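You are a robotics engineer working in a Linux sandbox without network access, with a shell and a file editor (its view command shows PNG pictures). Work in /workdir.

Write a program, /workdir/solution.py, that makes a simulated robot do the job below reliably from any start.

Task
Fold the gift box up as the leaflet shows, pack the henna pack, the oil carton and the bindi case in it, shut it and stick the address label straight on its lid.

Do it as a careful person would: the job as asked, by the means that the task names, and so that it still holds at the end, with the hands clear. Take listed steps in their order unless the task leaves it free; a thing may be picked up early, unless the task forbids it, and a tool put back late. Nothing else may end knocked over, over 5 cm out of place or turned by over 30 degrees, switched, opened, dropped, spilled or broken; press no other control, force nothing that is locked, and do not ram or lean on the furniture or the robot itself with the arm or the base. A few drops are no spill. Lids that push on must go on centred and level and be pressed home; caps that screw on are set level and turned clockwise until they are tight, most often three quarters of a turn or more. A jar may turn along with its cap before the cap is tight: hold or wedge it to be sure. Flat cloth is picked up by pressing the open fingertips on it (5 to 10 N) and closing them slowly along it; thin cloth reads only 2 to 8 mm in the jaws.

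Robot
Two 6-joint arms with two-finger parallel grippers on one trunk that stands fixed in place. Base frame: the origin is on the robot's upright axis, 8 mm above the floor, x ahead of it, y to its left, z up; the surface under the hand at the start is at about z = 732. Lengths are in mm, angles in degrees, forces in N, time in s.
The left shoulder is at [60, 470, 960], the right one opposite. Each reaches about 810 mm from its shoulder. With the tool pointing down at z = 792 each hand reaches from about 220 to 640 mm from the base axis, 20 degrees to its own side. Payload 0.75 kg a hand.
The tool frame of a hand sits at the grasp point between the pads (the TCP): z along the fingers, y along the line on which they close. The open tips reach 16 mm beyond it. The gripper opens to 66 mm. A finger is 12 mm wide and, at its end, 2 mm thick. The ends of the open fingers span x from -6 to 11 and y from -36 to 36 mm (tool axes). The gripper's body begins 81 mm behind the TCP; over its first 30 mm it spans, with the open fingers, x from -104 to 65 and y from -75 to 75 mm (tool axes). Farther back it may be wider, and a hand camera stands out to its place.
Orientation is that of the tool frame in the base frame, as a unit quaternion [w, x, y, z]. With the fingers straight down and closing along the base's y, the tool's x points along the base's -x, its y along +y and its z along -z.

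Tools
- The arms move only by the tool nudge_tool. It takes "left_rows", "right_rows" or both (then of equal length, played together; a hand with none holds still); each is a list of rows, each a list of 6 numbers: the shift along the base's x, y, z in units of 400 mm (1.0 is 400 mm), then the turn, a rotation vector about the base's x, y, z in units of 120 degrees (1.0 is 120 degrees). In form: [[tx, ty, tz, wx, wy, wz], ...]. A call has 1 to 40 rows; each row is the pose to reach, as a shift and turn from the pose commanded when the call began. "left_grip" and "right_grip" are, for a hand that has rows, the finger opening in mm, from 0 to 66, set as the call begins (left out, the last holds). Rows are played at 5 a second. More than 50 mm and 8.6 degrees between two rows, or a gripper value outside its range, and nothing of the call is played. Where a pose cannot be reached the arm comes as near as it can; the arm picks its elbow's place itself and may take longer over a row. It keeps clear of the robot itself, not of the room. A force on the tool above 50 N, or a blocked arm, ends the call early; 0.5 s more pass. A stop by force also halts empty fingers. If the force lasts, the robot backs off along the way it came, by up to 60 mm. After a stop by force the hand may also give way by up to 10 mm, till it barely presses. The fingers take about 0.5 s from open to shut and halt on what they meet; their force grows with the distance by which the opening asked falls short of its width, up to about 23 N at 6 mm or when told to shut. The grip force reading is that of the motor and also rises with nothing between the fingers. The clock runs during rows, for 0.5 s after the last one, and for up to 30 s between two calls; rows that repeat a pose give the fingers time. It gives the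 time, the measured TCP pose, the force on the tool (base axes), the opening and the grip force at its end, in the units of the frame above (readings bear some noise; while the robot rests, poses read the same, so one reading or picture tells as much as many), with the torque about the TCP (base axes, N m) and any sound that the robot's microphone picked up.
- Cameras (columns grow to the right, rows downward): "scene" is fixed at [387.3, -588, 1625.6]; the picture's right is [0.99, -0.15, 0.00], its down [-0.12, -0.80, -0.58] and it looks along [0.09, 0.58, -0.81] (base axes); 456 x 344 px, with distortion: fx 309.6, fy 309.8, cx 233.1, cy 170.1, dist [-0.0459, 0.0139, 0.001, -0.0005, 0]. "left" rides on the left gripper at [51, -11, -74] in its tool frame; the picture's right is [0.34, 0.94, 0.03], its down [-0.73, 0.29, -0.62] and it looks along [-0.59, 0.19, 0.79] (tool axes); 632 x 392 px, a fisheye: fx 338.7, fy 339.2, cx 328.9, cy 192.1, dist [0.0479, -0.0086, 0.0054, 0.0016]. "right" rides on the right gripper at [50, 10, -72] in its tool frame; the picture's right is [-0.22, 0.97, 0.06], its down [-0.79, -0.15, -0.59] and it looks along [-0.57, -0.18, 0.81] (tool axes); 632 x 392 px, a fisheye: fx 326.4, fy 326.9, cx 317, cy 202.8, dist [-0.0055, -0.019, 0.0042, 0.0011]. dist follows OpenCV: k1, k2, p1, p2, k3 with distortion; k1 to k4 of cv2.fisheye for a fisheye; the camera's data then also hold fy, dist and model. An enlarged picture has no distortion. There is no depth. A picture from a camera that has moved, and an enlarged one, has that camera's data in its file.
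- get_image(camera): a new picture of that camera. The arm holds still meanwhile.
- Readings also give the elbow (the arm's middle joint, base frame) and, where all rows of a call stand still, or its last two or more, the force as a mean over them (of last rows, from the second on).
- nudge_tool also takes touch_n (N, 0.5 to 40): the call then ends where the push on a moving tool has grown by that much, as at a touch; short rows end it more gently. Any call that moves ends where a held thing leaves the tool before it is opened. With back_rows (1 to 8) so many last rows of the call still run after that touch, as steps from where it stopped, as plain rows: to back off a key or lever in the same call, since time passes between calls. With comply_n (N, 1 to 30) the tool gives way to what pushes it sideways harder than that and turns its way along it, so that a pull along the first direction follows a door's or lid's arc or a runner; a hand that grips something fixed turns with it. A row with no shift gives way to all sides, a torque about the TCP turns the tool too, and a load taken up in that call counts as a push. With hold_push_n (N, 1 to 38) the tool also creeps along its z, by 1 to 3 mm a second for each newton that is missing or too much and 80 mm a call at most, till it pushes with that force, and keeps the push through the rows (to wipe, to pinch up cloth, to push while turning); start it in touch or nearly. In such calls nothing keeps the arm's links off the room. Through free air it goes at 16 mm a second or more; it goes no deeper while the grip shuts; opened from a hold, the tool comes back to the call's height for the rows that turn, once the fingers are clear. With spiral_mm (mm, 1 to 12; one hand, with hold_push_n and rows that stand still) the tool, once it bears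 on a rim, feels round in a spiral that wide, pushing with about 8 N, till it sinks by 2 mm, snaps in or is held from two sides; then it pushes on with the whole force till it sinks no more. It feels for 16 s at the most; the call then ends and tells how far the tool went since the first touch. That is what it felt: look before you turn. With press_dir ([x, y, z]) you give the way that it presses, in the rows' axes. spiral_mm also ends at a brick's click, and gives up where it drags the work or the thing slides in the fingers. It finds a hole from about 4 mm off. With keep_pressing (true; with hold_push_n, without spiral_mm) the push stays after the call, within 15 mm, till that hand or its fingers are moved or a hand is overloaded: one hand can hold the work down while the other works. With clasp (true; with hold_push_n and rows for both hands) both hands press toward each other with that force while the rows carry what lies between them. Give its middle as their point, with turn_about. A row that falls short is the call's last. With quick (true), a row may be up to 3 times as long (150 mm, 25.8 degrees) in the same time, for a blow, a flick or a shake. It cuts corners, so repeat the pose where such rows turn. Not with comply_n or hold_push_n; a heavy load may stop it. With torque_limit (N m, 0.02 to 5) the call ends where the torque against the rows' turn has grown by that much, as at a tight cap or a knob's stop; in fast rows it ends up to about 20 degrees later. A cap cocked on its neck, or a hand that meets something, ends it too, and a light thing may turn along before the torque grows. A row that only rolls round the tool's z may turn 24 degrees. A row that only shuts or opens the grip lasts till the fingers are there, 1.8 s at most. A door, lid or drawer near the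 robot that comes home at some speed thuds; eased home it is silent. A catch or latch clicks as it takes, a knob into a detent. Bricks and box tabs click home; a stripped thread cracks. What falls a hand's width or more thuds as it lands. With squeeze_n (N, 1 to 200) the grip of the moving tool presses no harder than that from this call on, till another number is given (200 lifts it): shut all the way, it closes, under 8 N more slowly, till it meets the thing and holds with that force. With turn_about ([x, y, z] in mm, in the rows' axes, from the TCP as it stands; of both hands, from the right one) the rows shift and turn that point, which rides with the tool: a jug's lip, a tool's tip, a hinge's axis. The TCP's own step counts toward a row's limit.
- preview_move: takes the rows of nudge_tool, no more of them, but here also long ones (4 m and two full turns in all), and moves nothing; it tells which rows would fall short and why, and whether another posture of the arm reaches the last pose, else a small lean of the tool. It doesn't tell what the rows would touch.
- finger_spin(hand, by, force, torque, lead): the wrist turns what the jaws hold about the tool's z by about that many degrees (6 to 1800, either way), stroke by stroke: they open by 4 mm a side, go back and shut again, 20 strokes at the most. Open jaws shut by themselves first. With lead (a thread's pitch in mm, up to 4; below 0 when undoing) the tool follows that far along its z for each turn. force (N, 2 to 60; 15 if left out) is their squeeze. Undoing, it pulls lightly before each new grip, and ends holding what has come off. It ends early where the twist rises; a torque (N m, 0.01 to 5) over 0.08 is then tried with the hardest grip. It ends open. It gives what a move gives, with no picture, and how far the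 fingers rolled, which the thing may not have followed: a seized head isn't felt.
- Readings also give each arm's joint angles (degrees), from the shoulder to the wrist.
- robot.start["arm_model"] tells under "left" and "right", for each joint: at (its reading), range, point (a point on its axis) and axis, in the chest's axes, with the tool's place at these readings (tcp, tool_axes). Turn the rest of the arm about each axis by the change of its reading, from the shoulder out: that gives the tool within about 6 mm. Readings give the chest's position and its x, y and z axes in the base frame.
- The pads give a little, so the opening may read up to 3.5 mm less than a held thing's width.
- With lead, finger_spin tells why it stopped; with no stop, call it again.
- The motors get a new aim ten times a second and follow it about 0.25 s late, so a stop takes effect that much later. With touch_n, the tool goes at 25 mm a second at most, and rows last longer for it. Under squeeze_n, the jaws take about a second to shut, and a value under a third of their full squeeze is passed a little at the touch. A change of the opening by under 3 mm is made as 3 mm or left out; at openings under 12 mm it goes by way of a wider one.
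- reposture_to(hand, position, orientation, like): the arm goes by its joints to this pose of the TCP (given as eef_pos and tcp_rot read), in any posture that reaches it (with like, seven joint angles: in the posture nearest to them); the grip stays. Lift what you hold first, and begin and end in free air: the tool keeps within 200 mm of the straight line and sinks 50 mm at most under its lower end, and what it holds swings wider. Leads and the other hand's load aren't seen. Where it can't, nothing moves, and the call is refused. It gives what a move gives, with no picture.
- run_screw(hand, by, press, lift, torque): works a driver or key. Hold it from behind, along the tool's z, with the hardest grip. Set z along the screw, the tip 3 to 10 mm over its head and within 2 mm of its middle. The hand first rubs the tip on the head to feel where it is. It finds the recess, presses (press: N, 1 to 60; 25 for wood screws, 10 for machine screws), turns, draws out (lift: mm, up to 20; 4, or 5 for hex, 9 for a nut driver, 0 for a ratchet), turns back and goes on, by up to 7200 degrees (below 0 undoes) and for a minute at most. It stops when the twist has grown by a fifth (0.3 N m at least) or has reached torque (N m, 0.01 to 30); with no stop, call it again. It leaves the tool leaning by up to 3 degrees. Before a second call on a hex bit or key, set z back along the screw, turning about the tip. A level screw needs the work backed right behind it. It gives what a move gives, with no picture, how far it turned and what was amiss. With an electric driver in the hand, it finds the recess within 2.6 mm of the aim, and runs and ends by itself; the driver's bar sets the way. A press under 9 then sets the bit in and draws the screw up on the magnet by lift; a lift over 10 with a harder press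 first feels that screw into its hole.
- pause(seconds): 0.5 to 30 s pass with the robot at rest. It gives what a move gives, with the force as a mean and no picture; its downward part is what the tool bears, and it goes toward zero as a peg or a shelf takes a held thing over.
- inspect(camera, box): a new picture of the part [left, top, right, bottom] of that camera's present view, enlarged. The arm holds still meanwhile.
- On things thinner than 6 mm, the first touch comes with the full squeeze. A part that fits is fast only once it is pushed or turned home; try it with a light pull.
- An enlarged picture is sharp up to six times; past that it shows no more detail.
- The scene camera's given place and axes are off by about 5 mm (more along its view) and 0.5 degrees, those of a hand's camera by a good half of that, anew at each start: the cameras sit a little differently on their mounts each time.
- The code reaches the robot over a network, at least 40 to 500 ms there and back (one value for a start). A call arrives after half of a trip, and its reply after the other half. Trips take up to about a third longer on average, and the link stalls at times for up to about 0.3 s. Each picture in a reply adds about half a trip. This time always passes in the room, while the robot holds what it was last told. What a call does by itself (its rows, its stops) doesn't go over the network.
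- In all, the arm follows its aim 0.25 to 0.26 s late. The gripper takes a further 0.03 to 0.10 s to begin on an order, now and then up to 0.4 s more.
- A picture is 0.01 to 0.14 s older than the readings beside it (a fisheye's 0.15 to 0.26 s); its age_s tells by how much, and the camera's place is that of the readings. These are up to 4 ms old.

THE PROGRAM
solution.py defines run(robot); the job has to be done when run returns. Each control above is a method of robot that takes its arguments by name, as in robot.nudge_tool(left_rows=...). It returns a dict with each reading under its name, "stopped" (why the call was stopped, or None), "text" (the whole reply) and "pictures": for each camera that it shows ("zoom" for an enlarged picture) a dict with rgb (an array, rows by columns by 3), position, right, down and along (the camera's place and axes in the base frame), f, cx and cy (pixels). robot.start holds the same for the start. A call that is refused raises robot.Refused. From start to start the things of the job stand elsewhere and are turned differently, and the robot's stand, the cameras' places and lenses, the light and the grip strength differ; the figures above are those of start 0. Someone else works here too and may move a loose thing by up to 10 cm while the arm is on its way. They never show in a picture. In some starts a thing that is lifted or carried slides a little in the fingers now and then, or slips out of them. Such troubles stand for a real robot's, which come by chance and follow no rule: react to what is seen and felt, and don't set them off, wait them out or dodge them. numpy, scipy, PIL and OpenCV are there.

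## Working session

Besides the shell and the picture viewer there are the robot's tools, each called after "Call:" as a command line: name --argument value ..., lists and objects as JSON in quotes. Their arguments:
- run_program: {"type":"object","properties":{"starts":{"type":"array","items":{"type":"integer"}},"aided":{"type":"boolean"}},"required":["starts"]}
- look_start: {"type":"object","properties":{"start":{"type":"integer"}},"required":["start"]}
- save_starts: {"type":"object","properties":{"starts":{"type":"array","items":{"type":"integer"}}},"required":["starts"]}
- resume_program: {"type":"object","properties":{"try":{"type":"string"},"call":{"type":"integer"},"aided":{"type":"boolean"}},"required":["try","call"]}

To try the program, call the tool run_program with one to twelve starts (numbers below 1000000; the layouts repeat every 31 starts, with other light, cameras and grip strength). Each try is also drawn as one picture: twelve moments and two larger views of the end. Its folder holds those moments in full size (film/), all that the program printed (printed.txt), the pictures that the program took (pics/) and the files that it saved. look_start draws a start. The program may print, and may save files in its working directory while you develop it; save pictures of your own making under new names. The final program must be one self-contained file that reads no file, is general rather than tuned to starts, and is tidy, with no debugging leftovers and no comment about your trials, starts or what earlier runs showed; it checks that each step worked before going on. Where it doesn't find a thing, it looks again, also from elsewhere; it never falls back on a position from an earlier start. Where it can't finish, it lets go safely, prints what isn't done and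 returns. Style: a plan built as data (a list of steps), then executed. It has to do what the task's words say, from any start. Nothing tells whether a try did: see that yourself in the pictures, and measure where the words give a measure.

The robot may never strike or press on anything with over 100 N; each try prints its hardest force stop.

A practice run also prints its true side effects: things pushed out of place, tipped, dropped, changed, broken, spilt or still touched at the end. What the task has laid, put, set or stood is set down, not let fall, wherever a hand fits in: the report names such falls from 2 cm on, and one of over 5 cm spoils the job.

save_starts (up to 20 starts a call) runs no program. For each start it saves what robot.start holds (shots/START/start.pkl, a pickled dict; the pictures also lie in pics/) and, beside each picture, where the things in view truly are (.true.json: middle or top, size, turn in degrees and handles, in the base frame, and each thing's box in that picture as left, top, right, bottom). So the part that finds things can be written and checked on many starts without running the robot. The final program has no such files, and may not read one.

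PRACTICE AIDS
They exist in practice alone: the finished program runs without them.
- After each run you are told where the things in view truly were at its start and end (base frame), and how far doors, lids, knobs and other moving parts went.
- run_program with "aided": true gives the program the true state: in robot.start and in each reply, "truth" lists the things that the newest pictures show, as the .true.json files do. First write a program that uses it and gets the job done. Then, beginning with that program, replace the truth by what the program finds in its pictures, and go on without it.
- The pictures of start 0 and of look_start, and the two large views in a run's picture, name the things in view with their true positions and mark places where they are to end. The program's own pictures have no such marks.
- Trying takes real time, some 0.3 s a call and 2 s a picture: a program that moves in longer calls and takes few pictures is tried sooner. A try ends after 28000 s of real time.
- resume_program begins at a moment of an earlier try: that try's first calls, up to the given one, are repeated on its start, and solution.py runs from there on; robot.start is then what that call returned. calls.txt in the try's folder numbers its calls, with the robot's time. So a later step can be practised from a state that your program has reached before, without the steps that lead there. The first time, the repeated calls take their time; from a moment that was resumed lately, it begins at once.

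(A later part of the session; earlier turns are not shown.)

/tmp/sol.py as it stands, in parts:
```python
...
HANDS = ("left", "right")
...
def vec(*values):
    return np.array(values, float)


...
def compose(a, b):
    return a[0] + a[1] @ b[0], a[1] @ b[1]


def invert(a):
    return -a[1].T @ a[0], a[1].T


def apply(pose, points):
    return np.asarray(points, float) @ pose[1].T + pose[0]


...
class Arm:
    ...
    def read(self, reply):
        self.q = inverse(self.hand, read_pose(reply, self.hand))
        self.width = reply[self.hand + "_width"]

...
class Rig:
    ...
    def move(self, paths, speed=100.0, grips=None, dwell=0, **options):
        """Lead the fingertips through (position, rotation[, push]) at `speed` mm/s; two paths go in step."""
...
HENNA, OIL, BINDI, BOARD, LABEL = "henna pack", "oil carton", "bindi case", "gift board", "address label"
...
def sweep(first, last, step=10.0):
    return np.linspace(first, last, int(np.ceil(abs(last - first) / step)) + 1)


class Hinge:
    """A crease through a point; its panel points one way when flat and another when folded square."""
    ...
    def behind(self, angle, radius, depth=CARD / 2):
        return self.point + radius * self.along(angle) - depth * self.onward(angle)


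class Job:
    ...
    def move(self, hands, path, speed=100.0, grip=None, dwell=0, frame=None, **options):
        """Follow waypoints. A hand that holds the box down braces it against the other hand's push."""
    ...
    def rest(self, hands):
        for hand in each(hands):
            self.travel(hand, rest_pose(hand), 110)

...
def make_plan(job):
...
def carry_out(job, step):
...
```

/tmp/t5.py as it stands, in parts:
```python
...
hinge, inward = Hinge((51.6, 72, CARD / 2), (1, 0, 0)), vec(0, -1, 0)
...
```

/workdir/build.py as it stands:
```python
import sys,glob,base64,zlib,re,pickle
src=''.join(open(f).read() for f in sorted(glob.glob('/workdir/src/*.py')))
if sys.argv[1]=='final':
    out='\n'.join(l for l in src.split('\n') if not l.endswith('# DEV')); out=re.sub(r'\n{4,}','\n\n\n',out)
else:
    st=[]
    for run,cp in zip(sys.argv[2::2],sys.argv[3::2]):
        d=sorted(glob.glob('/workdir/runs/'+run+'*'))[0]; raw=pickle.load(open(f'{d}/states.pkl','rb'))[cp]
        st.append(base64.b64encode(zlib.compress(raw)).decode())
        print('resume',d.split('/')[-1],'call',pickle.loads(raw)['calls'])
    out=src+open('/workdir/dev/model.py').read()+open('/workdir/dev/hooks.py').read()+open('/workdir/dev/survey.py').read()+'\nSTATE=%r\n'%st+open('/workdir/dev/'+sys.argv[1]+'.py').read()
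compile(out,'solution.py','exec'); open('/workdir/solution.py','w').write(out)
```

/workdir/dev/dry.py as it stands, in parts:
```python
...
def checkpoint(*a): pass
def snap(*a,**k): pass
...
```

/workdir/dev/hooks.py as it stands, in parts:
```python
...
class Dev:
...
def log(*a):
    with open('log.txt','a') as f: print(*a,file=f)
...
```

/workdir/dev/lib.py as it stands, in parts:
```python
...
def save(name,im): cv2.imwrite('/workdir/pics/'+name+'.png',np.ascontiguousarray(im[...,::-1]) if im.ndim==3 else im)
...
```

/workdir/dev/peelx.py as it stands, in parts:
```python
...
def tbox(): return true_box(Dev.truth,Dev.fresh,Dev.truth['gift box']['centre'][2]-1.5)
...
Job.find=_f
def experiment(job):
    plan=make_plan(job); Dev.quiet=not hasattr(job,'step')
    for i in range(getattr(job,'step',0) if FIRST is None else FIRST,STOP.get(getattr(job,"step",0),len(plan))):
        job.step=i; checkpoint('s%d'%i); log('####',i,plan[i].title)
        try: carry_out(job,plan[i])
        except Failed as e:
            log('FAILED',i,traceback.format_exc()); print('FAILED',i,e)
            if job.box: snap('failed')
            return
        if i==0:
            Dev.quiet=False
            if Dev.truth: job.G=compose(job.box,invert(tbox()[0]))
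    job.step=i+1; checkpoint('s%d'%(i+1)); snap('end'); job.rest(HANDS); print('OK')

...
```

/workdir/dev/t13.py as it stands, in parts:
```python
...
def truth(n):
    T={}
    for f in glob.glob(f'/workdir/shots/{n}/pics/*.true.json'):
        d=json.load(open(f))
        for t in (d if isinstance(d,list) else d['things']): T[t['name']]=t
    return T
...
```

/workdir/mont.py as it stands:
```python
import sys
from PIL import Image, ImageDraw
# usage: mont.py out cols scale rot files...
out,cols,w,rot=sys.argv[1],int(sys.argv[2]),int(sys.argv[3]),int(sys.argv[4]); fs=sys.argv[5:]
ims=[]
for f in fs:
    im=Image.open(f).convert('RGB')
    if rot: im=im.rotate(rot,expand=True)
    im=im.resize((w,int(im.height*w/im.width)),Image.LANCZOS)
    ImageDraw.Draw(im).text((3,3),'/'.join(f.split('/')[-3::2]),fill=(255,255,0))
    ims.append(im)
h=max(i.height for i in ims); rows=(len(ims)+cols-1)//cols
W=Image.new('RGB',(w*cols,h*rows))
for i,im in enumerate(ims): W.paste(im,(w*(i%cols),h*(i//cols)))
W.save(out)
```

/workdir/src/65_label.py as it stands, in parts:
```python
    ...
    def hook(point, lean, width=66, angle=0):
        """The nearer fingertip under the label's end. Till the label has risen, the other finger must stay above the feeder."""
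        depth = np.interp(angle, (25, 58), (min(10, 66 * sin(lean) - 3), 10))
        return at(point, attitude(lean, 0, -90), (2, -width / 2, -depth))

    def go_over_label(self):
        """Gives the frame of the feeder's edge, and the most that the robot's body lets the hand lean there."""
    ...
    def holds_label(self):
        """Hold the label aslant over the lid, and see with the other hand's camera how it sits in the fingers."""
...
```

```bash
cd /workdir && python3 - <<'E'
from PIL import Image
P='runs/145_start194/pics/'
a=Image.open(P+'715_right.png').crop((200,30,420,280)).resize((880,1000),Image.LANCZOS)
b=Image.open(P+'745_right.png').crop((200,0,420,250)).resize((880,1000),Image.LANCZOS)
m=Image.new('RGB',(1760,1000)); m.paste(a,(0,0)); m.paste(b,(880,0)); m.resize((1320,750)).save('/tmp/m.png')
E
sed -n 660,668p runs/145_start194/calls.txt; for s in 188 189 190 191 192 193 195 196 197 198 199; do n=$(grep -n preview_move runs/145_start$s/calls.txt | tail -1 | cut -d: -f1); sed -n "$n,$((n+8))p" runs/145_start$s/calls.txt | awk -v s=$s 'NR>1{printf "%.1f ", $2-p} {p=$2} END{print " <-" s}'; done
```

```text
660 1511.6 s preview_move
661 1513.4 s nudge_tool
662 1516.0 s nudge_tool
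663 1517.5 s nudge_tool
664 1518.9 s nudge_tool
665 1520.7 s nudge_tool
666 1525.1 s nudge_tool
667 1529.7 s nudge_tool
668 1531.2 s nudge_tool
1.8 2.5 1.0 1.5 1.7 4.4 5.2 1.5  <-188
2.0 2.8 1.6 1.7 1.9 4.6 5.3 1.8  <-189
1.8 2.6 1.4 1.5 1.7 4.3 5.2 1.5  <-190
1.6 2.4 0.8 1.4 1.6 4.2 5.1 1.4  <-191
1.9 2.6 1.5 1.1 1.8 4.4 5.1 1.6  <-192
1.7 2.6 1.3 1.2 1.7 4.3 4.5 1.5  <-193
1.7 2.4 1.3 1.3 1.6 4.2 4.4 1.2  <-195
1.7 2.6 1.5 1.0 1.7 4.4 5.0 1.6  <-196
1.7 2.4 1.4 1.3 1.7 4.3 4.9 1.4  <-197
1.9 2.7 1.0 1.5 1.9 4.5 5.2 1.6  <-198
1.6 2.5 1.3 1.4 1.6 4.2 5.4 1.4  <-199
```

View /tmp/m.png

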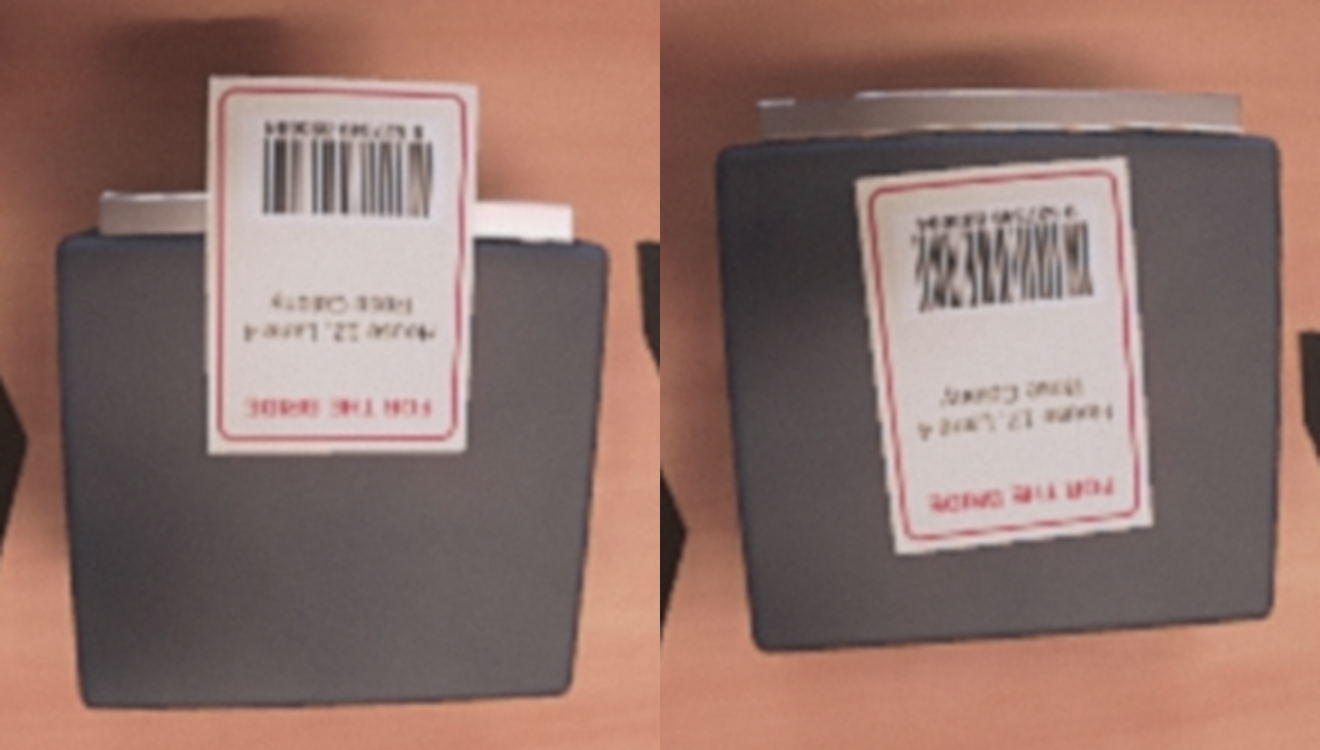

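```bash
cd /workdir && python3 - <<'E'
s=open('dev/peelx.py').read()
i=s.rindex('def experiment(job):')
s=s[:i]+'''
def lab(job,tag,edge):
    snap(tag,cams=('right',))
    t=Dev.truth[LABEL]; c=apply(job.G,vec(*t['centre'])); a=job.arms['right']
    log('   ',tag,'fresh',LABEL in Dev.fresh,'label@edge',apply(invert(edge),c).round(1),'label@tip',apply(invert(a.tip),c).round(1),'tilt',t.get('tilt'),'w %.1f'%a.width,'gf',job.rig.reply['right_gripper_force'])
def peel(self):
    self.rest(HANDS)
    hinge, (edge, lean) = Hinge((0, 0, 0), (-1, 0, 0)), self.go_over_label()
    log('lean',lean); checkpoint('over')
    self.move("right", [self.hook((-31, 0, z), lean) for z in (25, 1)], 60, dwell=1, frame=edge); lab(self,'down',edge)
    self.move("right", [self.hook(hinge.behind(a, 23 - a / 40, 0), lean, 66, a) for a in sweep(0, 58)], 25, dwell=1, frame=edge); lab(self,'hooked',edge)
    for width, dwell in ((44, 0), (22, 0), (0, 4)):
        self.move("right", [self.hook(hinge.behind(58, 21.5, 0), lean, width, 58)], 55, width, dwell, edge); lab(self,'w%d'%width,edge)
    for point in ((0, 0, 45), (15, 0, 75), (25, 0, 110)):
        self.move("right", [self.hook(point, lean, 0, 58)], 30, frame=edge); lab(self,'z%d'%point[2],edge)
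def experiment(job):
    Dev.quiet=True; plan=make_plan(job); carry_out(job,plan[0]); job.G=compose(job.box,invert(tbox()[0])); carry_out(job,plan[2]); Dev.quiet=False
    job.step=28; checkpoint('p')
    peel(job); log('holds',job.holds_label())
'''
open('dev/peely.py','w').write(s)
E
python3 build.py peely
```

```text
(no output)
```

Call:
run_program --starts '[194,193,195,192]' --aided true

```text
start 194: the program ran to its end; ended at 158 s after 90 calls; force stops 0; side effects: bk label is still touched; picture: runs/146_start194/film.png
truly, at the start (base frame, mm): gift box middle [335.0, 2.0, 751.0], turned -88.0 degrees; henna pack middle [397.0, 277.0, 766.0], turned -52.0 degrees; gift box inside top [339.0, 2.0, 752.0], turned -88.0 degrees; oil carton middle [489.0, 335.0, 768.0], turned 27.0 degrees; bindi case middle [554.0, 380.0, 765.0], turned 37.0 degrees; address label middle [341.0, -351.0, 825.0], turned -93.0 degrees; gift box back wall middle [413.0, 4.0, 751.0], turned to -0.0 degrees (shut 90.0, open 0.0); gift box right outer wall middle [339.0, -113.0, 751.0], turned to -0.0 degrees (shut 90.0, open 0.0); gift box front wall middle [257.0, -1.0, 751.0], turned to 0.0 degrees (shut 90.0, open 0.0); gift box right back ear middle [415.0, -103.0, 751.0], turned to 0.0 degrees (shut 90.0, open 0.0); gift box right wall top middle [340.0, -143.0, 751.0], turned to -0.0 degrees (shut 90.0, open 0.0); gift box right front ear middle [262.0, -108.0, 751.0], turned to -0.0 degrees (shut 90.0, open 0.0); gift box right inner wall middle [341.0, -172.0, 751.0], turned to -0.0 degrees (shut 90.0, open 0.0); gift box lid middle [489.0, 7.0, 751.0], turned to -0.0 degrees (shut 90.0, open 0.0); gift box left outer wall middle [331.0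, 117.0, 751.0], turned to -0.0 degrees (shut 90.0, open 0.0); gift box left back ear middle [408.0, 111.0, 751.0], turned to 0.0 degrees (shut 90.0, open 0.0)
truly, at the end (base frame, mm): gift box middle [335.0, 2.0, 751.0], turned -88.0 degrees; henna pack middle [397.0, 277.0, 766.0], turned -52.0 degrees; gift box inside top [339.0, 2.0, 752.0], turned -88.0 degrees; oil carton middle [489.0, 335.0, 768.0], turned 27.0 degrees; bindi case middle [554.0, 380.0, 765.0], turned 37.0 degrees; address label middle [352.0, 1.0, 839.0], turned -89.0 degrees; gift box front wall middle [257.0, -1.0, 751.0], turned to 0.0 degrees (shut 90.0, open 0.0); gift box left inner wall middle [330.0, 175.0, 751.0], turned to -0.0 degrees (shut 90.0, open 0.0); gift box left wall top middle [331.0, 146.0, 751.0], turned to -0.0 degrees (shut 90.0, open 0.0); gift box back wall middle [413.0, 4.0, 751.0], turned to -0.0 degrees (shut 90.0, open 0.0); gift box left outer wall middle [331.0, 117.0, 751.0], turned to -0.0 degrees (shut 90.0, open 0.0); gift box right outer wall middle [339.0, -113.0, 751.0], turned to -0.0 degrees (shut 90.0, open 0.0); gift box left front ear middle [255.0, 106.0, 751.0], turned to -0.0 degrees (shut 90.0, open 0.0); gift box right front ear middle [262.0, -108.0, 751.0], turned to -0.0 degrees (shut 90.0, open 0.0); gift box left back ear middle [408.0, 111.0, 751.0], turned to 0.0 degrees (shut 90.0, open 0.0); gift box right back ear middle [415.0, -103.0, 751.0], turned to 0.0 degrees (shut 90.0, open 0.0)
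truly, parts that move: gift box back wall turns from 90 (shut) to 0 (open) degrees: -0 at the start, -0 to -0 on the way, -0 at the end; gift box right outer wall turns from 90 (shut) to 0 (open) degrees: -0 at the start, -0 to -0 on the way, -0 at the end; gift box front wall turns from 90 (shut) to 0 (open) degrees: 0 at the start, 0 to 0 on the way, 0 at the end; gift box right back ear turns from 90 (shut) to 0 (open) degrees: 0 at the start, 0 to 0 on the way, 0 at the end; gift box right wall top turns from 90 (shut) to 0 (open) degrees: -0 at the start, -0 to -0 on the way, -0 at the end; gift box right front ear turns from 90 (shut) to 0 (open) degrees: -0 at the start, -0 to -0 on the way, -0 at the end; gift box right inner wall turns from 90 (shut) to 0 (open) degrees: -0 at the start, -0 to -0 on the way, -0 at the end; gift box lid turns from 90 (shut) to 0 (open) degrees: -0 at the start, -0 to -0 on the way, -0 at the end

start 193: the program ran to its end; ended at 140 s after 89 calls; force stops 0; side effects: bk label is still touched; picture: runs/146_start193/film.png
truly, at the start (base frame, mm): gift box middle [372.0, -31.0, 738.0], turned -73.0 degrees; henna pack middle [600.0, 404.0, 753.0], turned 4.0 degrees; gift box inside top [376.0, -30.0, 739.0], turned -73.0 degrees; oil carton middle [557.0, 334.0, 755.0], turned -29.0 degrees; bindi case middle [582.0, 258.0, 752.0], turned 45.0 degrees; address label middle [297.0, -369.0, 811.0], turned -123.0 degrees; gift box front wall middle [298.0, -54.0, 738.0], turned to 0.0 degrees (shut 90.0, open 0.0); gift box right front ear middle [331.0, -156.0, 738.0], turned to -0.0 degrees (shut 90.0, open 0.0); gift box right outer wall middle [406.0, -141.0, 738.0], turned to -0.0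 degrees (shut 90.0, open 0.0); gift box right wall top middle [415.0, -170.0, 738.0], turned to -0.0 degrees (shut 90.0, open 0.0); gift box back wall middle [447.0, -8.0, 738.0], turned to -0.0 degrees (shut 90.0, open 0.0); gift box right back ear middle [477.0, -111.0, 738.0], turned to 0.0 degrees (shut 90.0, open 0.0); gift box right inner wall middle [423.0, -197.0, 738.0], turned to -0.0 degrees (shut 90.0, open 0.0); gift box left inner wall middle [321.0, 135.0, 738.0], turned to -0.0 degrees (shut 90.0, open 0.0); gift box left front ear middle [267.0, 49.0, 738.0], turned to -0.0 degrees (shut 90.0, open 0.0); gift board middle [583.0, 331.0, 740.0], turned -14.0 degrees
truly, at the end (base frame, mm): gift box middle [372.0, -31.0, 738.0], turned -73.0 degrees; henna pack middle [600.0, 404.0, 753.0], turned 4.0 degrees; gift box inside top [376.0, -30.0, 739.0], turned -73.0 degrees; oil carton middle [557.0, 334.0, 755.0], turned -29.0 degrees; bindi case middle [582.0, 258.0, 752.0], turned 45.0 degrees; address label middle [387.0, -25.0, 823.0], turned -73.0 degrees; gift box front wall middle [298.0, -54.0, 738.0], turned to 0.0 degrees (shut 90.0, open 0.0); gift box left inner wall middle [321.0, 135.0, 738.0], turned to -0.0 degrees (shut 90.0, open 0.0); gift box left wall top middle [329.0, 107.0, 738.0], turned to -0.0 degrees (shut 90.0, open 0.0); gift box back wall middle [447.0, -8.0, 738.0], turned to -0.0 degrees (shut 90.0, open 0.0); gift box left outer wall middle [338.0, 79.0, 738.0], turned to -0.0 degrees (shut 90.0, open 0.0); gift box right outer wall middle [406.0, -141.0, 738.0], turned to -0.0 degrees (shut 90.0, open 0.0); gift box left front ear middle [267.0, 49.0, 738.0], turned to -0.0 degrees (shut 90.0, open 0.0); gift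 box right front ear middle [331.0, -156.0, 738.0], turned to -0.0 degrees (shut 90.0, open 0.0); gift box left back ear middle [413.0, 94.0, 738.0], turned to 0.0 degrees (shut 90.0, open 0.0); gift box right back ear middle [477.0, -111.0, 738.0], turned to 0.0 degrees (shut 90.0, open 0.0)
truly, parts that move: gift box front wall turns from 90 (shut) to 0 (open) degrees: 0 at the start, 0 to 0 on the way, 0 at the end; gift box right front ear turns from 90 (shut) to 0 (open) degrees: -0 at the start, -0 to -0 on the way, -0 at the end; gift box right outer wall turns from 90 (shut) to 0 (open) degrees: -0 at the start, -0 to -0 on the way, -0 at the end; gift box right wall top turns from 90 (shut) to 0 (open) degrees: -0 at the start, -0 to -0 on the way, -0 at the end; gift box back wall turns from 90 (shut) to 0 (open) degrees: -0 at the start, -0 to -0 on the way, -0 at the end; gift box right back ear turns from 90 (shut) to 0 (open) degrees: 0 at the start, 0 to 0 on the way, 0 at the end; gift box right inner wall turns from 90 (shut) to 0 (open) degrees: -0 at the start, -0 to -0 on the way, -0 at the end; gift box left inner wall turns from 90 (shut) to 0 (open) degrees: -0 at the start, -0 to -0 on the way, -0 at the end

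start 195: the program ran to its end; ended at 121 s after 83 calls; force stops 0; side effects: bk label is still touched; picture: runs/146_start195/film.png
truly, at the start (base frame, mm): gift box middle [356.0, 79.0, 750.0], turned -119.0 degrees; henna pack middle [260.0, 308.0, 765.0], turned -14.0 degrees; gift box inside top [360.0, 77.0, 752.0], turned -119.0 degrees; oil carton middle [314.0, 393.0, 767.0], turned -103.0 degrees; bindi case middle [326.0, 472.0, 764.0], turned -25.0 degrees; address label middle [417.0, -300.0, 824.0], turned -65.0 degrees; gift box right outer wall middle [301.0, -22.0, 750.0], turned to -0.0 degrees (shut 90.0, open 0.0); gift box right front ear middle [238.0, 22.0, 750.0], turned to -0.0 degrees (shut 90.0, open 0.0); gift box right wall top middle [287.0, -48.0, 750.0], turned to -0.0 degrees (shut 90.0, open 0.0); gift box front wall middle [288.0, 116.0, 750.0], turned to 0.0 degrees (shut 90.0, open 0.0); gift box right inner wall middle [273.0, -74.0, 750.0], turned to 0.0 degrees (shut 90.0, open 0.0); gift box right back ear middle [372.0, -52.0, 750.0], turned to 0.0 degrees (shut 90.0, open 0.0); gift box back wall middle [425.0, 42.0, 750.0], turned to -0.0 degrees (shut 90.0, open 0.0); gift box right lid wing middle [446.0, -80.0, 750.0], turned to 0.0 degrees (shut 90.0, open 0.0); gift board middle [287.0, 398.0, 752.0], turned 172.0 degrees; gift box left front ear middle [340.0, 210.0, 750.0], turned to -0.0 degrees (shut 90.0, open 0.0)
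truly, at the end (base frame, mm): gift box middle [356.0, 79.0, 750.0], turned -119.0 degrees; henna pack middle [260.0, 308.0, 765.0], turned -14.0 degrees; gift box inside top [360.0, 77.0, 752.0], turned -119.0 degrees; oil carton middle [314.0, 393.0, 767.0], turned -103.0 degrees; bindi case middle [326.0, 472.0, 764.0], turned -25.0 degrees; address label middle [356.0, 32.0, 878.0], turned -118.0 degrees; gift box right outer wall middle [301.0, -22.0, 750.0], turned to -0.0 degrees (shut 90.0, open 0.0); gift box front wall middle [288.0, 116.0, 750.0], turned to 0.0 degrees (shut 90.0, open 0.0); gift box back wall middle [425.0, 42.0, 750.0], turned to -0.0 degrees (shut 90.0, open 0.0); gift box right front ear middle [238.0, 22.0, 750.0], turned to -0.0 degrees (shut 90.0, open 0.0); gift box right wall top middle [287.0, -48.0, 750.0], turned to -0.0 degrees (shut 90.0, open 0.0); gift box right back ear middle [372.0, -52.0, 750.0], turned to 0.0 degrees (shut 90.0, open 0.0); gift box right inner wall middle [273.0, -74.0, 750.0], turned to 0.0 degrees (shut 90.0, open 0.0); gift box left outer wall middle [411.0, 180.0, 750.0], turned to -0.0 degrees (shut 90.0, open 0.0); gift box lid middle [492.0, 5.0, 750.0], turned to -0.0 degrees (shut 90.0, open 0.0); gift box left front ear middle [340.0, 210.0, 750.0], turned to -0.0 degrees (shut 90.0, open 0.0)
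truly, parts that move: gift box right outer wall turns from 90 (shut) to 0 (open) degrees: -0 at the start, -0 to -0 on the way, -0 at the end; gift box right front ear turns from 90 (shut) to 0 (open) degrees: -0 at the start, -0 to -0 on the way, -0 at the end; gift box right wall top turns from 90 (shut) to 0 (open) degrees: -0 at the start, -0 to -0 on the way, -0 at the end; gift box front wall turns from 90 (shut) to 0 (open) degrees: 0 at the start, 0 to 0 on the way, 0 at the end; gift box right inner wall turns from 90 (shut) to 0 (open) degrees: 0 at the start, 0 to 0 on the way, 0 at the end; gift box right back ear turns from 90 (shut) to 0 (open) degrees: 0 at the start, 0 to 0 on the way, 0 at the end; gift box back wall turns from 90 (shut) to 0 (open) degrees: -0 at the start, -0 to -0 on the way, -0 at the end; gift box right lid wing turns from 90 (shut) to 0 (open) degrees: 0 at the start, 0 to 0 on the way, 0 at the end
ailed: the right hand cannot reach along its path

start 192: the program ran to its end; ended at 162 s after 90 calls; force stops 0; side effects: bk label is still touched; picture: runs/146_start192/film.png
truly, at the start (base frame, mm): gift box middle [293.0, -26.0, 736.0], turned -83.0 degrees; henna pack middle [430.0, 285.0, 751.0], turned 56.0 degrees; gift box inside top [297.0, -26.0, 737.0], turned -83.0 degrees; oil carton middle [380.0, 329.0, 753.0], turned 7.0 degrees; bindi case middle [370.0, 414.0, 752.0], turned 83.0 degrees; address label middle [292.0, -370.0, 810.0], turned -116.0 degrees; gift box front wall middle [216.0, -36.0, 736.0], turned to 0.0 degrees (shut 90.0, open 0.0); gift box right outer wall middle [308.0, -140.0, 736.0], turned to -0.0 degrees (shut 90.0, open 0.0); gift box back wall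 middle [371.0, -16.0, 736.0], turned to -0.0 degrees (shut 90.0, open 0.0); gift box right front ear middle [231.0, -142.0, 736.0], turned to -0.0 degrees (shut 90.0, open 0.0); gift box right wall top middle [311.0, -170.0, 736.0], turned to -0.0 degrees (shut 90.0, open 0.0); gift board middle [390.0, 351.0, 739.0], turned -149.0 degrees; gift box right back ear middle [383.0, -123.0, 736.0], turned to 0.0 degrees (shut 90.0, open 0.0); gift box left outer wall middle [279.0, 88.0, 736.0], turned to -0.0 degrees (shut 90.0, open 0.0); gift box left front ear middle [204.0, 71.0, 736.0], turned to -0.0 degrees (shut 90.0, open 0.0); gift box right inner wall middle [315.0, -199.0, 736.0], turned to -0.0 degrees (shut 90.0, open 0.0)
truly, at the end (base frame, mm): gift box middle [293.0, -26.0, 736.0], turned -83.0 degrees; henna pack middle [430.0, 285.0, 751.0], turned 56.0 degrees; gift box inside top [297.0, -26.0, 737.0], turned -83.0 degrees; oil carton middle [380.0, 329.0, 753.0], turned 7.0 degrees; bindi case middle [370.0, 414.0, 752.0], turned 83.0 degrees; address label middle [308.0, -25.0, 826.0], turned -83.0 degrees; gift box front wall middle [216.0, -36.0, 736.0], turned to 0.0 degrees (shut 90.0, open 0.0); gift box left inner wall middle [271.0, 146.0, 736.0], turned to -0.0 degrees (shut 90.0, open 0.0); gift box left wall top middle [275.0, 118.0, 736.0], turned to -0.0 degrees (shut 90.0, open 0.0); gift box back wall middle [371.0, -16.0, 736.0], turned to -0.0 degrees (shut 90.0, open 0.0); gift box left outer wall middle [279.0, 88.0, 736.0], turned to -0.0 degrees (shut 90.0, open 0.0); gift box right outer wall middle [308.0, -140.0, 736.0], turned to -0.0 degrees (shut 90.0, open 0.0); gift box left front ear middle [204.0, 71.0, 736.0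], turned to -0.0 degrees (shut 90.0, open 0.0); gift box right front ear middle [231.0, -142.0, 736.0], turned to -0.0 degrees (shut 90.0, open 0.0); gift box left back ear middle [356.0, 90.0, 736.0], turned to 0.0 degrees (shut 90.0, open 0.0); gift box right back ear middle [383.0, -123.0, 736.0], turned to 0.0 degrees (shut 90.0, open 0.0)
truly, parts that move: gift box front wall turns from 90 (shut) to 0 (open) degrees: 0 at the start, 0 to 0 on the way, 0 at the end; gift box right outer wall turns from 90 (shut) to 0 (open) degrees: -0 at the start, -0 to -0 on the way, -0 at the end; gift box back wall turns from 90 (shut) to 0 (open) degrees: -0 at the start, -0 to -0 on the way, -0 at the end; gift box right front ear turns from 90 (shut) to 0 (open) degrees: -0 at the start, -0 to -0 on the way, -0 at the end; gift box right wall top turns from 90 (shut) to 0 (open) degrees: -0 at the start, -0 to -0 on the way, -0 at the end; gift box right back ear turns from 90 (shut) to 0 (open) degrees: 0 at the start, 0 to 0 on the way, 0 at the end; gift box left outer wall turns from 90 (shut) to 0 (open) degrees: -0 at the start, -0 to -0 on the way, -0 at the end; gift box left front ear turns from 90 (shut) to 0 (open) degrees: -0 at the start, -0 to -0 on the way, -0 at the end
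```

```bash
cd /workdir; for s in 194 193 195 192; do echo == $s; grep -v "snap\|checkpoint" runs/146_start$s/log.txt | sed -n '/found/,$p' | cut -c1-170 | grep -v "^ *File\|^ *\^" | head -32 | grep -v "^#.* L "; done; python3 mont.py /tmp/m.png 4 470 0 runs/146_start194/s0*.png
```

```text
== 194
  found address label err [1.4 1.8 0.9] -0.5 [0.  0.2 0.2]
#58 R [-18 -376 249] e[-0.6 1.2 1.1] F[4 1 2] w66 |  
  match address label [0.98] [77.97 55.19  0.2 ]
  found address label err [1.6 1.8 1.2] -0.4 [-0.   0.2  0.2]
#65 R [5 -346 125] e[0.5 0 0.7] F[4 2 -1] w66 |  
#66 R [-5 -349 121] e[-0.7 0.4 0.5] F[3 2 -1] w66 |  
lean 15
#68 R [-15 -348 77] e[-1.9 -0.4 -2.8] F[0 -0 2] w66 |  
    down fresh True label@edge [13.4 -1.8 -1.2] label@tip [  3.2 -11.9   1.3] tilt 0 w 65.9 gf 0.0
#70 R [4 -350 94] e[0.2 1.1 1.9] F[-3 -1 -1] w66 |  
    hooked fresh True label@edge [19.4 -1.5  9.8] label@tip [4.7 6.  7.9] tilt 0 w 65.9 gf 0.0
#72 R [-6 -349 91] e[-0.1 0.6 0.8] F[3 2 -1] w44 |  
    w44 fresh True label@edge [19.4 -1.5  9.8] label@tip [ 4.  -5.6  6.9] tilt 0 w 44.2 gf 0.0
#74 R [-17 -348 88] e[-1.1 0.7 1 ] F[4 2 -0] w22 |  
    w22 fresh True label@edge [19.4 -1.5  9.8] label@tip [  4.  -17.4   7.5] tilt 0 w 22.1 gf 0.1
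#76 R [-28 -347 85] e[0.3 0.4 1.8] F[4 2 -0] w0 |  
    w0 fresh True label@edge [15.4 -1.7  9.8] label@tip [  4.2 -23.    6.8] tilt 14 w 0.3 gf 21.0
#78 R [-16 -348 112] e[0.4 1.6 1.4] F[-0 1 -2] w0 |  
    z45 fresh True label@edge [24.4 -0.2 23.8] label@tip [  3.9 -17.4  18.1] tilt 42 w 0.3 gf 21.1
#80 R [-1 -349 142] e[0.4 1.5 1 ] F[0 1 -3] w0 |  
    z75 fresh True label@edge [23.4 -0.2 40.8] label@tip [ 3.8  1.3 26.1] tilt 76 w 0.3 gf 21.6
#82 R [9 -350 177] e[0.1 1 2.1] F[-1 1 -3] w0 |  
    z110 fresh True label@edge [33.4 -0.6 77.8] label@tip [ 3.7  0.8 25.2] tilt 76 w 0.3 gf 20.9
#84 R [-0 -0 155] e[-0.9 0.8 -1 ] F[-1 -6 -0] w0 |  
#85 R [-0 -0 110] e[-0.5 0.5 -0.9] F[0 1 2] w0 |  
  in hand [0.84 0.86] [ 3.18  0.8  -0.  ] [-0.    4.23  0.47]
holds True
END box[335, 2, 751] y2 t0 
== 193
  found address label err [-1.   0.1 -0.1] -0.2 [0.8 0.6 0.2]
#58 R [-140 -321 263] e[-0.7 -1.1 0.5] F[4 0 2] w66 |  
  match address label [0.99] [78.18 55.5   0.2 ]
  found address label err [-0.9  0.4  0.7] -0.3 [0.2 0.5 0.2]
#65 R [-171 -298 120] e[1 0.2 1.7] F[3 2 -0] w66 |  
lean 15
#67 R [-177 -290 75] e[-2.9 0 -2.7] F[2 -1 2] w66 |  
    down fresh True label@edge [15.9 -0.4 -0.7] label@tip [  0.2 -14.3   1.6] tilt 0 w 66.0 gf 0.1
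#69 R [-165 -305 92] e[-0.5 0.9 1.1] F[-1 1 -4] w66 |  
    hooked fresh True label@edge [20.9 -0.8 10.3] label@tip [3.  3.2 7.4] tilt 0 w 66.0 gf 0.1
#71 R [-171 -297 90] e[-1 -1.1 2.9] F[3 -0 -0] w44 |  
    w44 fresh True label@edge [21.7 -0.2 11.3] label@tip [ 0.7 -7.1  8.1] tilt 0 w 43.9 gf 0.0
#73 R [-178 -289 87] e[-0.7 -1.5 2.1] F[4 1 -0] w22 |  
    w22 fresh True label@edge [21.7 -0.2 11.3] label@tip [  0.8 -17.9   7.3] tilt 0 w 22.1 gf 0.0
#75 R [-185 -280 84] e[-0.7 -1 2.3] F[1 0 3] w0 |  
    w0 fresh True label@edge [17.5  0.7 10.3] label@tip [  0.2 -25.    7.5] tilt 17 w 0.3 gf 22.1
#77 R [-178 -289 111] e[1.2 0.3 0.4] F[-1 1 -3] w0 |  
    z45 fresh True label@edge [26.7  3.1 24.3] label@tip [  0.2 -19.8  17.3] tilt 41 w 0.3 gf 21.9
#79 R [-168 -301 141] e[-0.4 0.5 1.3] F[-0 0 -4] w0 |  
    z75 fresh True label@edge [24.5  2.8 41.3] label@tip [-0.8 -0.7 26.5] tilt 76 w 0.3 gf 22.1
#81 R [-162 -308 176] e[0 0.1 -0.4] F[-1 1 -4] w0 |  
    z110 fresh True label@edge [35.3  2.7 75.3] label@tip [-0.5 -1.1 25.9] tilt 76 w 0.3 gf 21.9
#83 R [-0 -0 159] e[-2.5 0.3 -3.4] F[-3 -4 0] w0 |  
#84 R [-0 -0 110] e[-1.4 1.4 -2.9] F[1 1 3] w0 |  
  in hand [0.87 0.87] [ 3.92  2.65 -0.  ] [-0.    4.05 -0.29]
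holds True
END box[372, -31, 738] y17 t0 
== 195
  found address label err [-0.6  0.5 -1.1] 0.1 [0.1 0.9 0.2]
#58 R [194 -410 250] e[-0.6 1.3 2.7] F[2 4 2] w66 |  
  match address label [0.99] [77.85 55.34  0.2 ]
  found address label err [-0.7  1.2 -0.5] 0.1 [-0.1  0.3  0.2]
#65 R [231 -303 118] e[-0.4 1.7 3 ] F[3 5 -1] w66 |  
lean 15
#67 R [225 -312 75] e[-1.2 0.6 0.3] F[0 0 2] w66 |  
    down fresh True label@edge [15.7 -1.2  0.5] label@tip [  4.5 -12.2   3. ] tilt 0 w 66.1 gf 0.0
#69 R [237 -296 92] e[-0.6 0.3 -2.5] F[-2 -2 0] w66 |  
    hooked fresh True label@edge [20.2 -1.  11.5] label@tip [3.7 3.5 2.4] tilt 0 w 66.1 gf 0.1
#71 R [230 -304 89] e[0.1 0.6 2.1] F[2 3 -2] w44 |  
    w44 fresh True label@edge [21.5 -0.6 11.5] label@tip [ 2.8 -7.   7. ] tilt 0 w 44.1 gf 0.1
#73 R [224 -313 86] e[0.1 1.6 2.6] F[3 4 -2] w22 |  
    w22 fresh True label@edge [21.5 -0.6 11.5] label@tip [  3.3 -17.1   7.2] tilt 0 w 22.0 gf 0.0
#75 R [218 -322 84] e[1.6 2.3 3.3] F[3 3 0] w0 |  
    w0 fresh True label@edge [18.9 -1.5 12.5] label@tip [  3.6 -24.1   6. ] tilt 19 w 0.0 gf 33.1
#77 R [224 -312 110] e[0 0.3 1.9] F[-1 -0 -4] w0 |  
    z45 fresh True label@edge [25.6 -1.4 25.5] label@tip [  3.3 -18.9  17.3] tilt 39 w 0.0 gf 33.5
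#79 R [233 -300 140] e[-0.6 0.8 0.3] F[-1 -1 -4] w0 |  
    z75 fresh True label@edge [25.1 -0.  41.5] label@tip [ 3.  -0.6 25.3] tilt 75 w 0.0 gf 32.9
#81 R [239 -292 175] e[-0.3 0.6 -0.2] F[0 -1 -3] w0 |  
    z110 fresh True label@edge [34.9 -0.2 75.5] label@tip [ 2.8 -0.3 25.6] tilt 76 w 0.0 gf 33.4
#83 R [9 -37 150] e[-3.5 1.2 1.3] F[1 -6 0] w0 |  
Traceback (most recent call last):
== 192
  found address label err [-0.2 -0.2 -1.1] 0.4 [0.2 0.2 0.2]
#58 R [-18 -359 264] e[0.4 0.3 2 ] F[4 1 1] w66 |  
  match address label [0.98] [78.02 55.31  0.2 ]
  found address label err [ 0.1 -0.6 -1. ] 0.4 [0.  0.3 0.2]
#65 R [-36 -339 124] e[0.3 -0.1 1.5] F[5 1 -0] w66 |  
#66 R [-45 -339 119] e[0.5 0.8 1.9] F[4 1 -0] w66 |  
lean 15
#68 R [-54 -333 74] e[-1.4 -0.7 -0.4] F[2 1 2] w66 |  
    down fresh True label@edge [14.9  0.6  1. ] label@tip [  0.  -12.3   1.6] tilt 0 w 66.0 gf 0.1
#70 R [-37 -344 92] e[0.4 0.4 0.8] F[-1 1 -4] w66 |  
    hooked fresh True label@edge [20.8  0.  12. ] label@tip [2.5 3.9 5.1] tilt 0 w 66.0 gf 0.0
#72 R [-46 -338 89] e[1 0 1.9] F[3 1 -2] w44 |  
    w44 fresh True label@edge [20.8  0.  12. ] label@tip [ 2.5 -6.2  5.9] tilt 0 w 43.9 gf 0.0
#74 R [-55 -333 86] e[0.1 -0.3 1.4] F[4 1 -1] w22 |  
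    w22 fresh True label@edge [20.8  0.  12. ] label@tip [  1.8 -17.8   5.7] tilt 0 w 22.1 gf 0.0
#76 R [-64 -327 83] e[0.8 0.2 2.1] F[3 2 0] w0 |  
    w0 fresh True label@edge [16.3  0.1 12. ] label@tip [  2.5 -24.    5.2] tilt 16 w 0.1 gf 27.9
#78 R [-54 -333 110] e[0.2 0.9 1.3] F[-1 1 -4] w0 |  
    z45 fresh True label@edge [24.8  0.9 26. ] label@tip [  2.  -18.9  16.2] tilt 40 w 0.1 gf 28.7
#80 R [-42 -341 140] e[-0.1 0.9 1.7] F[-0 0 -3] w0 |  
    z75 fresh True label@edge [23.5  1.3 44. ] label@tip [ 1.4 -0.3 23.9] tilt 76 w 0.1 gf 27.8
#82 R [-33 -347 175] e[0.1 0.8 1.2] F[-1 1 -3] w0 |  
    z110 fresh True label@edge [33.3  1.6 79. ] label@tip [ 1.1  0.  23.3] tilt 76 w 0.1 gf 27.9
#84 R [-0 -0 157] e[-1.8 -0 -0.1] F[-2 -5 0] w0 |  
#85 R [-0 -0 110] e[-1.7 0.6 0.8] F[0 1 2] w0 |  
  in hand [0.84 0.86] [ 2.31  2.04 -0.  ] [-0.    3.99 -1.43]
holds True
END box[293, -26, 736] y7 t0 
```

View /tmp/m.png

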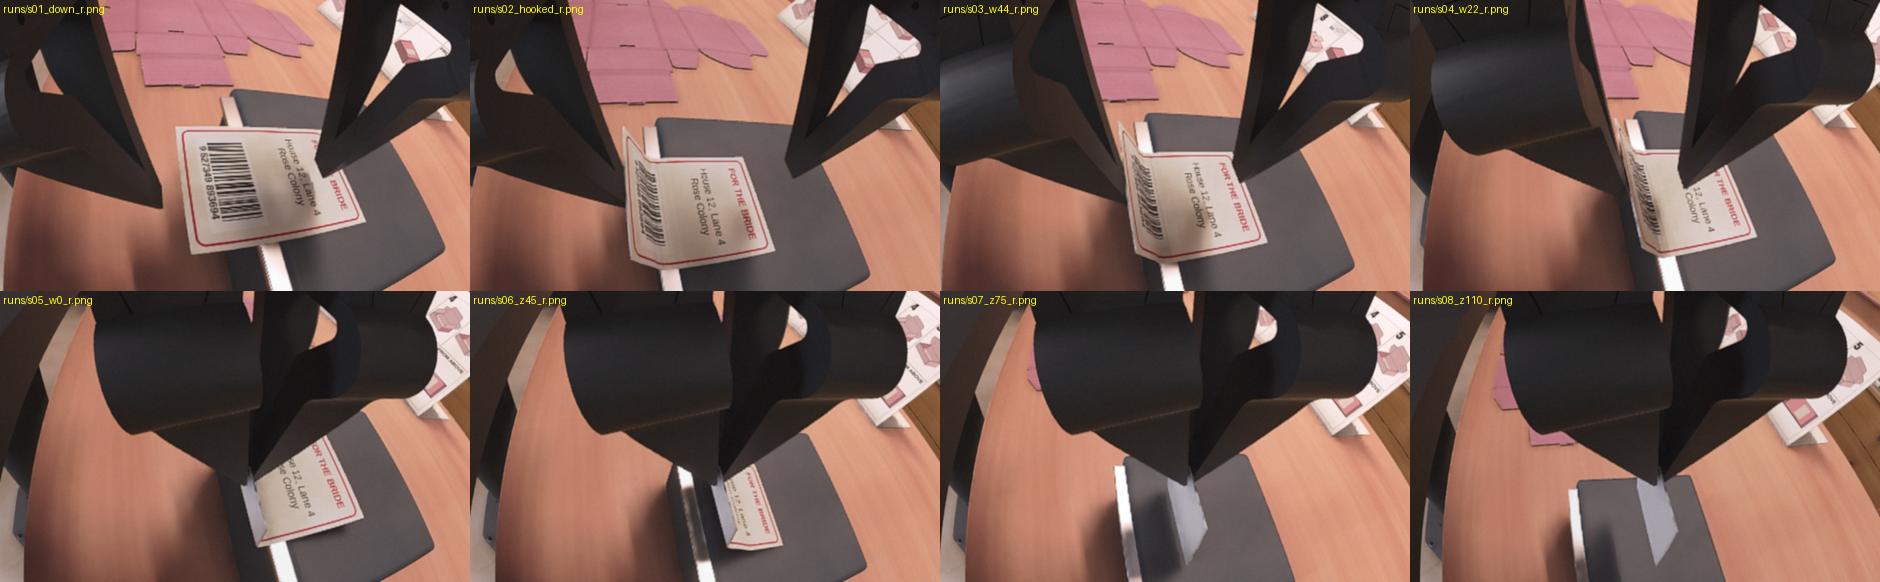

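```bash
cd /workdir && python3 - <<'E'
s=open('dev/peely.py').read()
i=s.index('def peel(self):')
s=s[:i]+'''OFF=(4,0,0)
def experiment(job):
    self=job; Dev.quiet=False; lean=15
    edge=compose(self.things[LABEL].pose,(vec(-15,0,0),np.eye(3))); true=edge; edge=compose(edge,(vec(*OFF),np.eye(3))); hinge=Hinge((0, 0, 0), (-1, 0, 0)); log('OFF',OFF)
    self.move("right", [self.hook((-31, 0, z), lean) for z in (25, 1)], 60, dwell=1, frame=edge); lab(self,'down',true)
    self.move("right", [self.hook(hinge.behind(a, 23 - a / 40, 0), lean, 66, a) for a in sweep(0, 58)], 25, dwell=1, frame=edge); lab(self,'hooked',true)
    for width, dwell in ((44, 0), (22, 0), (0, 4)):
        self.move("right", [self.hook(hinge.behind(58, 21.5, 0), lean, width, 58)], 55, width, dwell, edge)
    lab(self,'w%d'%width,true)
    self.move("right", [self.hook(point, lean, 0, 58) for point in ((0, 0, 45), (15, 0, 75), (25, 0, 110))], 30, frame=edge); lab(self,'up',true)
'''
open('dev/peelz.py','w').write(s)
E
python3 build.py peelz 146_start194 over
```

```text
resume 146_start194 call 67
```

Call:
resume_program --try "146_start194" --call 67 --aided true

```text
start 194: the program ran to its end; ended at 140 s after 10 calls; force stops 0; side effects: bk label is still touched; picture: runs/147_start194/film.png
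truly, at the start (base frame, mm): gift box middle [335.0, 2.0, 751.0], turned -88.0 degrees; henna pack middle [397.0, 277.0, 766.0], turned -52.0 degrees; gift box inside top [339.0, 2.0, 752.0], turned -88.0 degrees; oil carton middle [489.0, 335.0, 768.0], turned 27.0 degrees; bindi case middle [554.0, 380.0, 765.0], turned 37.0 degrees; address label middle [341.0, -351.0, 825.0], turned -93.0 degrees; gift box back wall middle [413.0, 4.0, 751.0], turned to -0.0 degrees (shut 90.0, open 0.0); gift box right outer wall middle [339.0, -113.0, 751.0], turned to -0.0 degrees (shut 90.0, open 0.0); gift box front wall middle [257.0, -1.0, 751.0], turned to 0.0 degrees (shut 90.0, open 0.0); gift box right back ear middle [415.0, -103.0, 751.0], turned to 0.0 degrees (shut 90.0, open 0.0); gift box right wall top middle [340.0, -143.0, 751.0], turned to -0.0 degrees (shut 90.0, open 0.0); gift box right front ear middle [262.0, -108.0, 751.0], turned to -0.0 degrees (shut 90.0, open 0.0); gift box right inner wall middle [341.0, -172.0, 751.0], turned to -0.0 degrees (shut 90.0, open 0.0); gift box lid middle [489.0, 7.0, 751.0], turned to -0.0 degrees (shut 90.0, open 0.0); gift box left outer wall middle [331.0, 117.0, 751.0], turned to -0.0 degrees (shut 90.0, open 0.0); gift box left back ear middle [408.0, 111.0, 751.0], turned to 0.0 degrees (shut 90.0, open 0.0)
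truly, at the end (base frame, mm): gift box middle [335.0, 2.0, 751.0], turned -88.0 degrees; henna pack middle [397.0, 277.0, 766.0], turned -52.0 degrees; gift box inside top [339.0, 2.0, 752.0], turned -88.0 degrees; oil carton middle [489.0, 335.0, 768.0], turned 27.0 degrees; bindi case middle [554.0, 380.0, 765.0], turned 37.0 degrees; address label middle [361.0, -352.0, 920.0], turned -93.0 degrees; label feeder middle [385.0, -353.0, 787.0], turned -93.0 degrees; gift box right inner wall middle [341.0, -172.0, 751.0], turned to -0.0 degrees (shut 90.0, open 0.0); gift box right wall top middle [340.0, -143.0, 751.0], turned to -0.0 degrees (shut 90.0, open 0.0); gift box right outer wall middle [339.0, -113.0, 751.0], turned to -0.0 degrees (shut 90.0, open 0.0); gift board middle [484.0, 343.0, 753.0], turned 132.0 degrees; gift box right back ear middle [415.0, -103.0, 751.0], turned to 0.0 degrees (shut 90.0, open 0.0); gift box right front ear middle [262.0, -108.0, 751.0], turned to -0.0 degrees (shut 90.0, open 0.0); gift box left inner wall middle [330.0, 175.0, 751.0], turned to -0.0 degrees (shut 90.0, open 0.0); gift box right lid wing middle [493.0, -90.0, 751.0], turned to 0.0 degrees (shut 90.0, open 0.0); gift box left wall top middle [331.0, 146.0, 751.0], turned to -0.0 degrees (shut 90.0, open 0.0)
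truly, parts that move: gift box back wall turns from 90 (shut) to 0 (open) degrees: -0 at the start, -0 to -0 on the way, -0 at the end; gift box right outer wall turns from 90 (shut) to 0 (open) degrees: -0 at the start, -0 to -0 on the way, -0 at the end; gift box front wall turns from 90 (shut) to 0 (open) degrees: 0 at the start, 0 to 0 on the way, 0 at the end; gift box right back ear turns from 90 (shut) to 0 (open) degrees: 0 at the start, 0 to 0 on the way, 0 at the end; gift box right wall top turns from 90 (shut) to 0 (open) degrees: -0 at the start, -0 to -0 on the way, -0 at the end; gift box right front ear turns from 90 (shut) to 0 (open) degrees: -0 at the start, -0 to -0 on the way, -0 at the end; gift box right inner wall turns from 90 (shut) to 0 (open) degrees: -0 at the start, -0 to -0 on the way, -0 at the end; gift box lid turns from 90 (shut) to 0 (open) degrees: -0 at the start, -0 to -0 on the way, -0 at the end
```

```bash
cd /workdir; d=$(ls -d runs/147*); grep -v "snap\|checkpoint" $d/log.txt | cut -c1-150; python3 mont.py /tmp/m.png 4 470 0 $d/s0*.png; sed -i 's/^OFF=.*/OFF=(1,0,-5)/' dev/peelz.py; python3 build.py peelz 146_start194 over
```

```text
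OFF (4, 0, 0)
#68 R [-11 -348 77] e[-2.4 -0.4 -3.3] F[1 -0 3] w66 | box[335,2,751] y2 t0 
    down fresh True label@edge [13.4 -1.8 -1.2] label@tip [ 3.2 -8.7 -0.1] tilt 0 w 65.9 gf 0.1
#70 R [8 -350 94] e[0.5 1.1 2.1] F[-4 -0 0] w66 |  
    hooked fresh True label@edge [19.4 -1.5 14.8] label@tip [4.6 8.9 2.2] tilt 30 w 65.9 gf 0.1
#72 R [-2 -349 91] e[0 0.5 0.6] F[3 1 -1] w44 |  
#73 R [-13 -348 88] e[-0.5 0.2 1.2] F[4 1 -0] w22 |  
#74 R [-24 -347 85] e[6.8 0.3 7.7] F[5 -1 6] w1 |  
    w0 fresh True label@edge [ 6.4 -1.3 22.8] label@tip [ 4.1 -6.2 -5.1] tilt 60 w 1.3 gf 21.3
#76 R [13 -351 177] e[-0.2 0.8 1.7] F[0 1 -3] w0 |  
    up fresh True label@edge [33.5 -1.6 93.8] label@tip [4.4 0.1 8.5] tilt 75 w 0.3 gf 21.1
END box[335, 2, 751] y2 t0 
resume 146_start194 call 67
```

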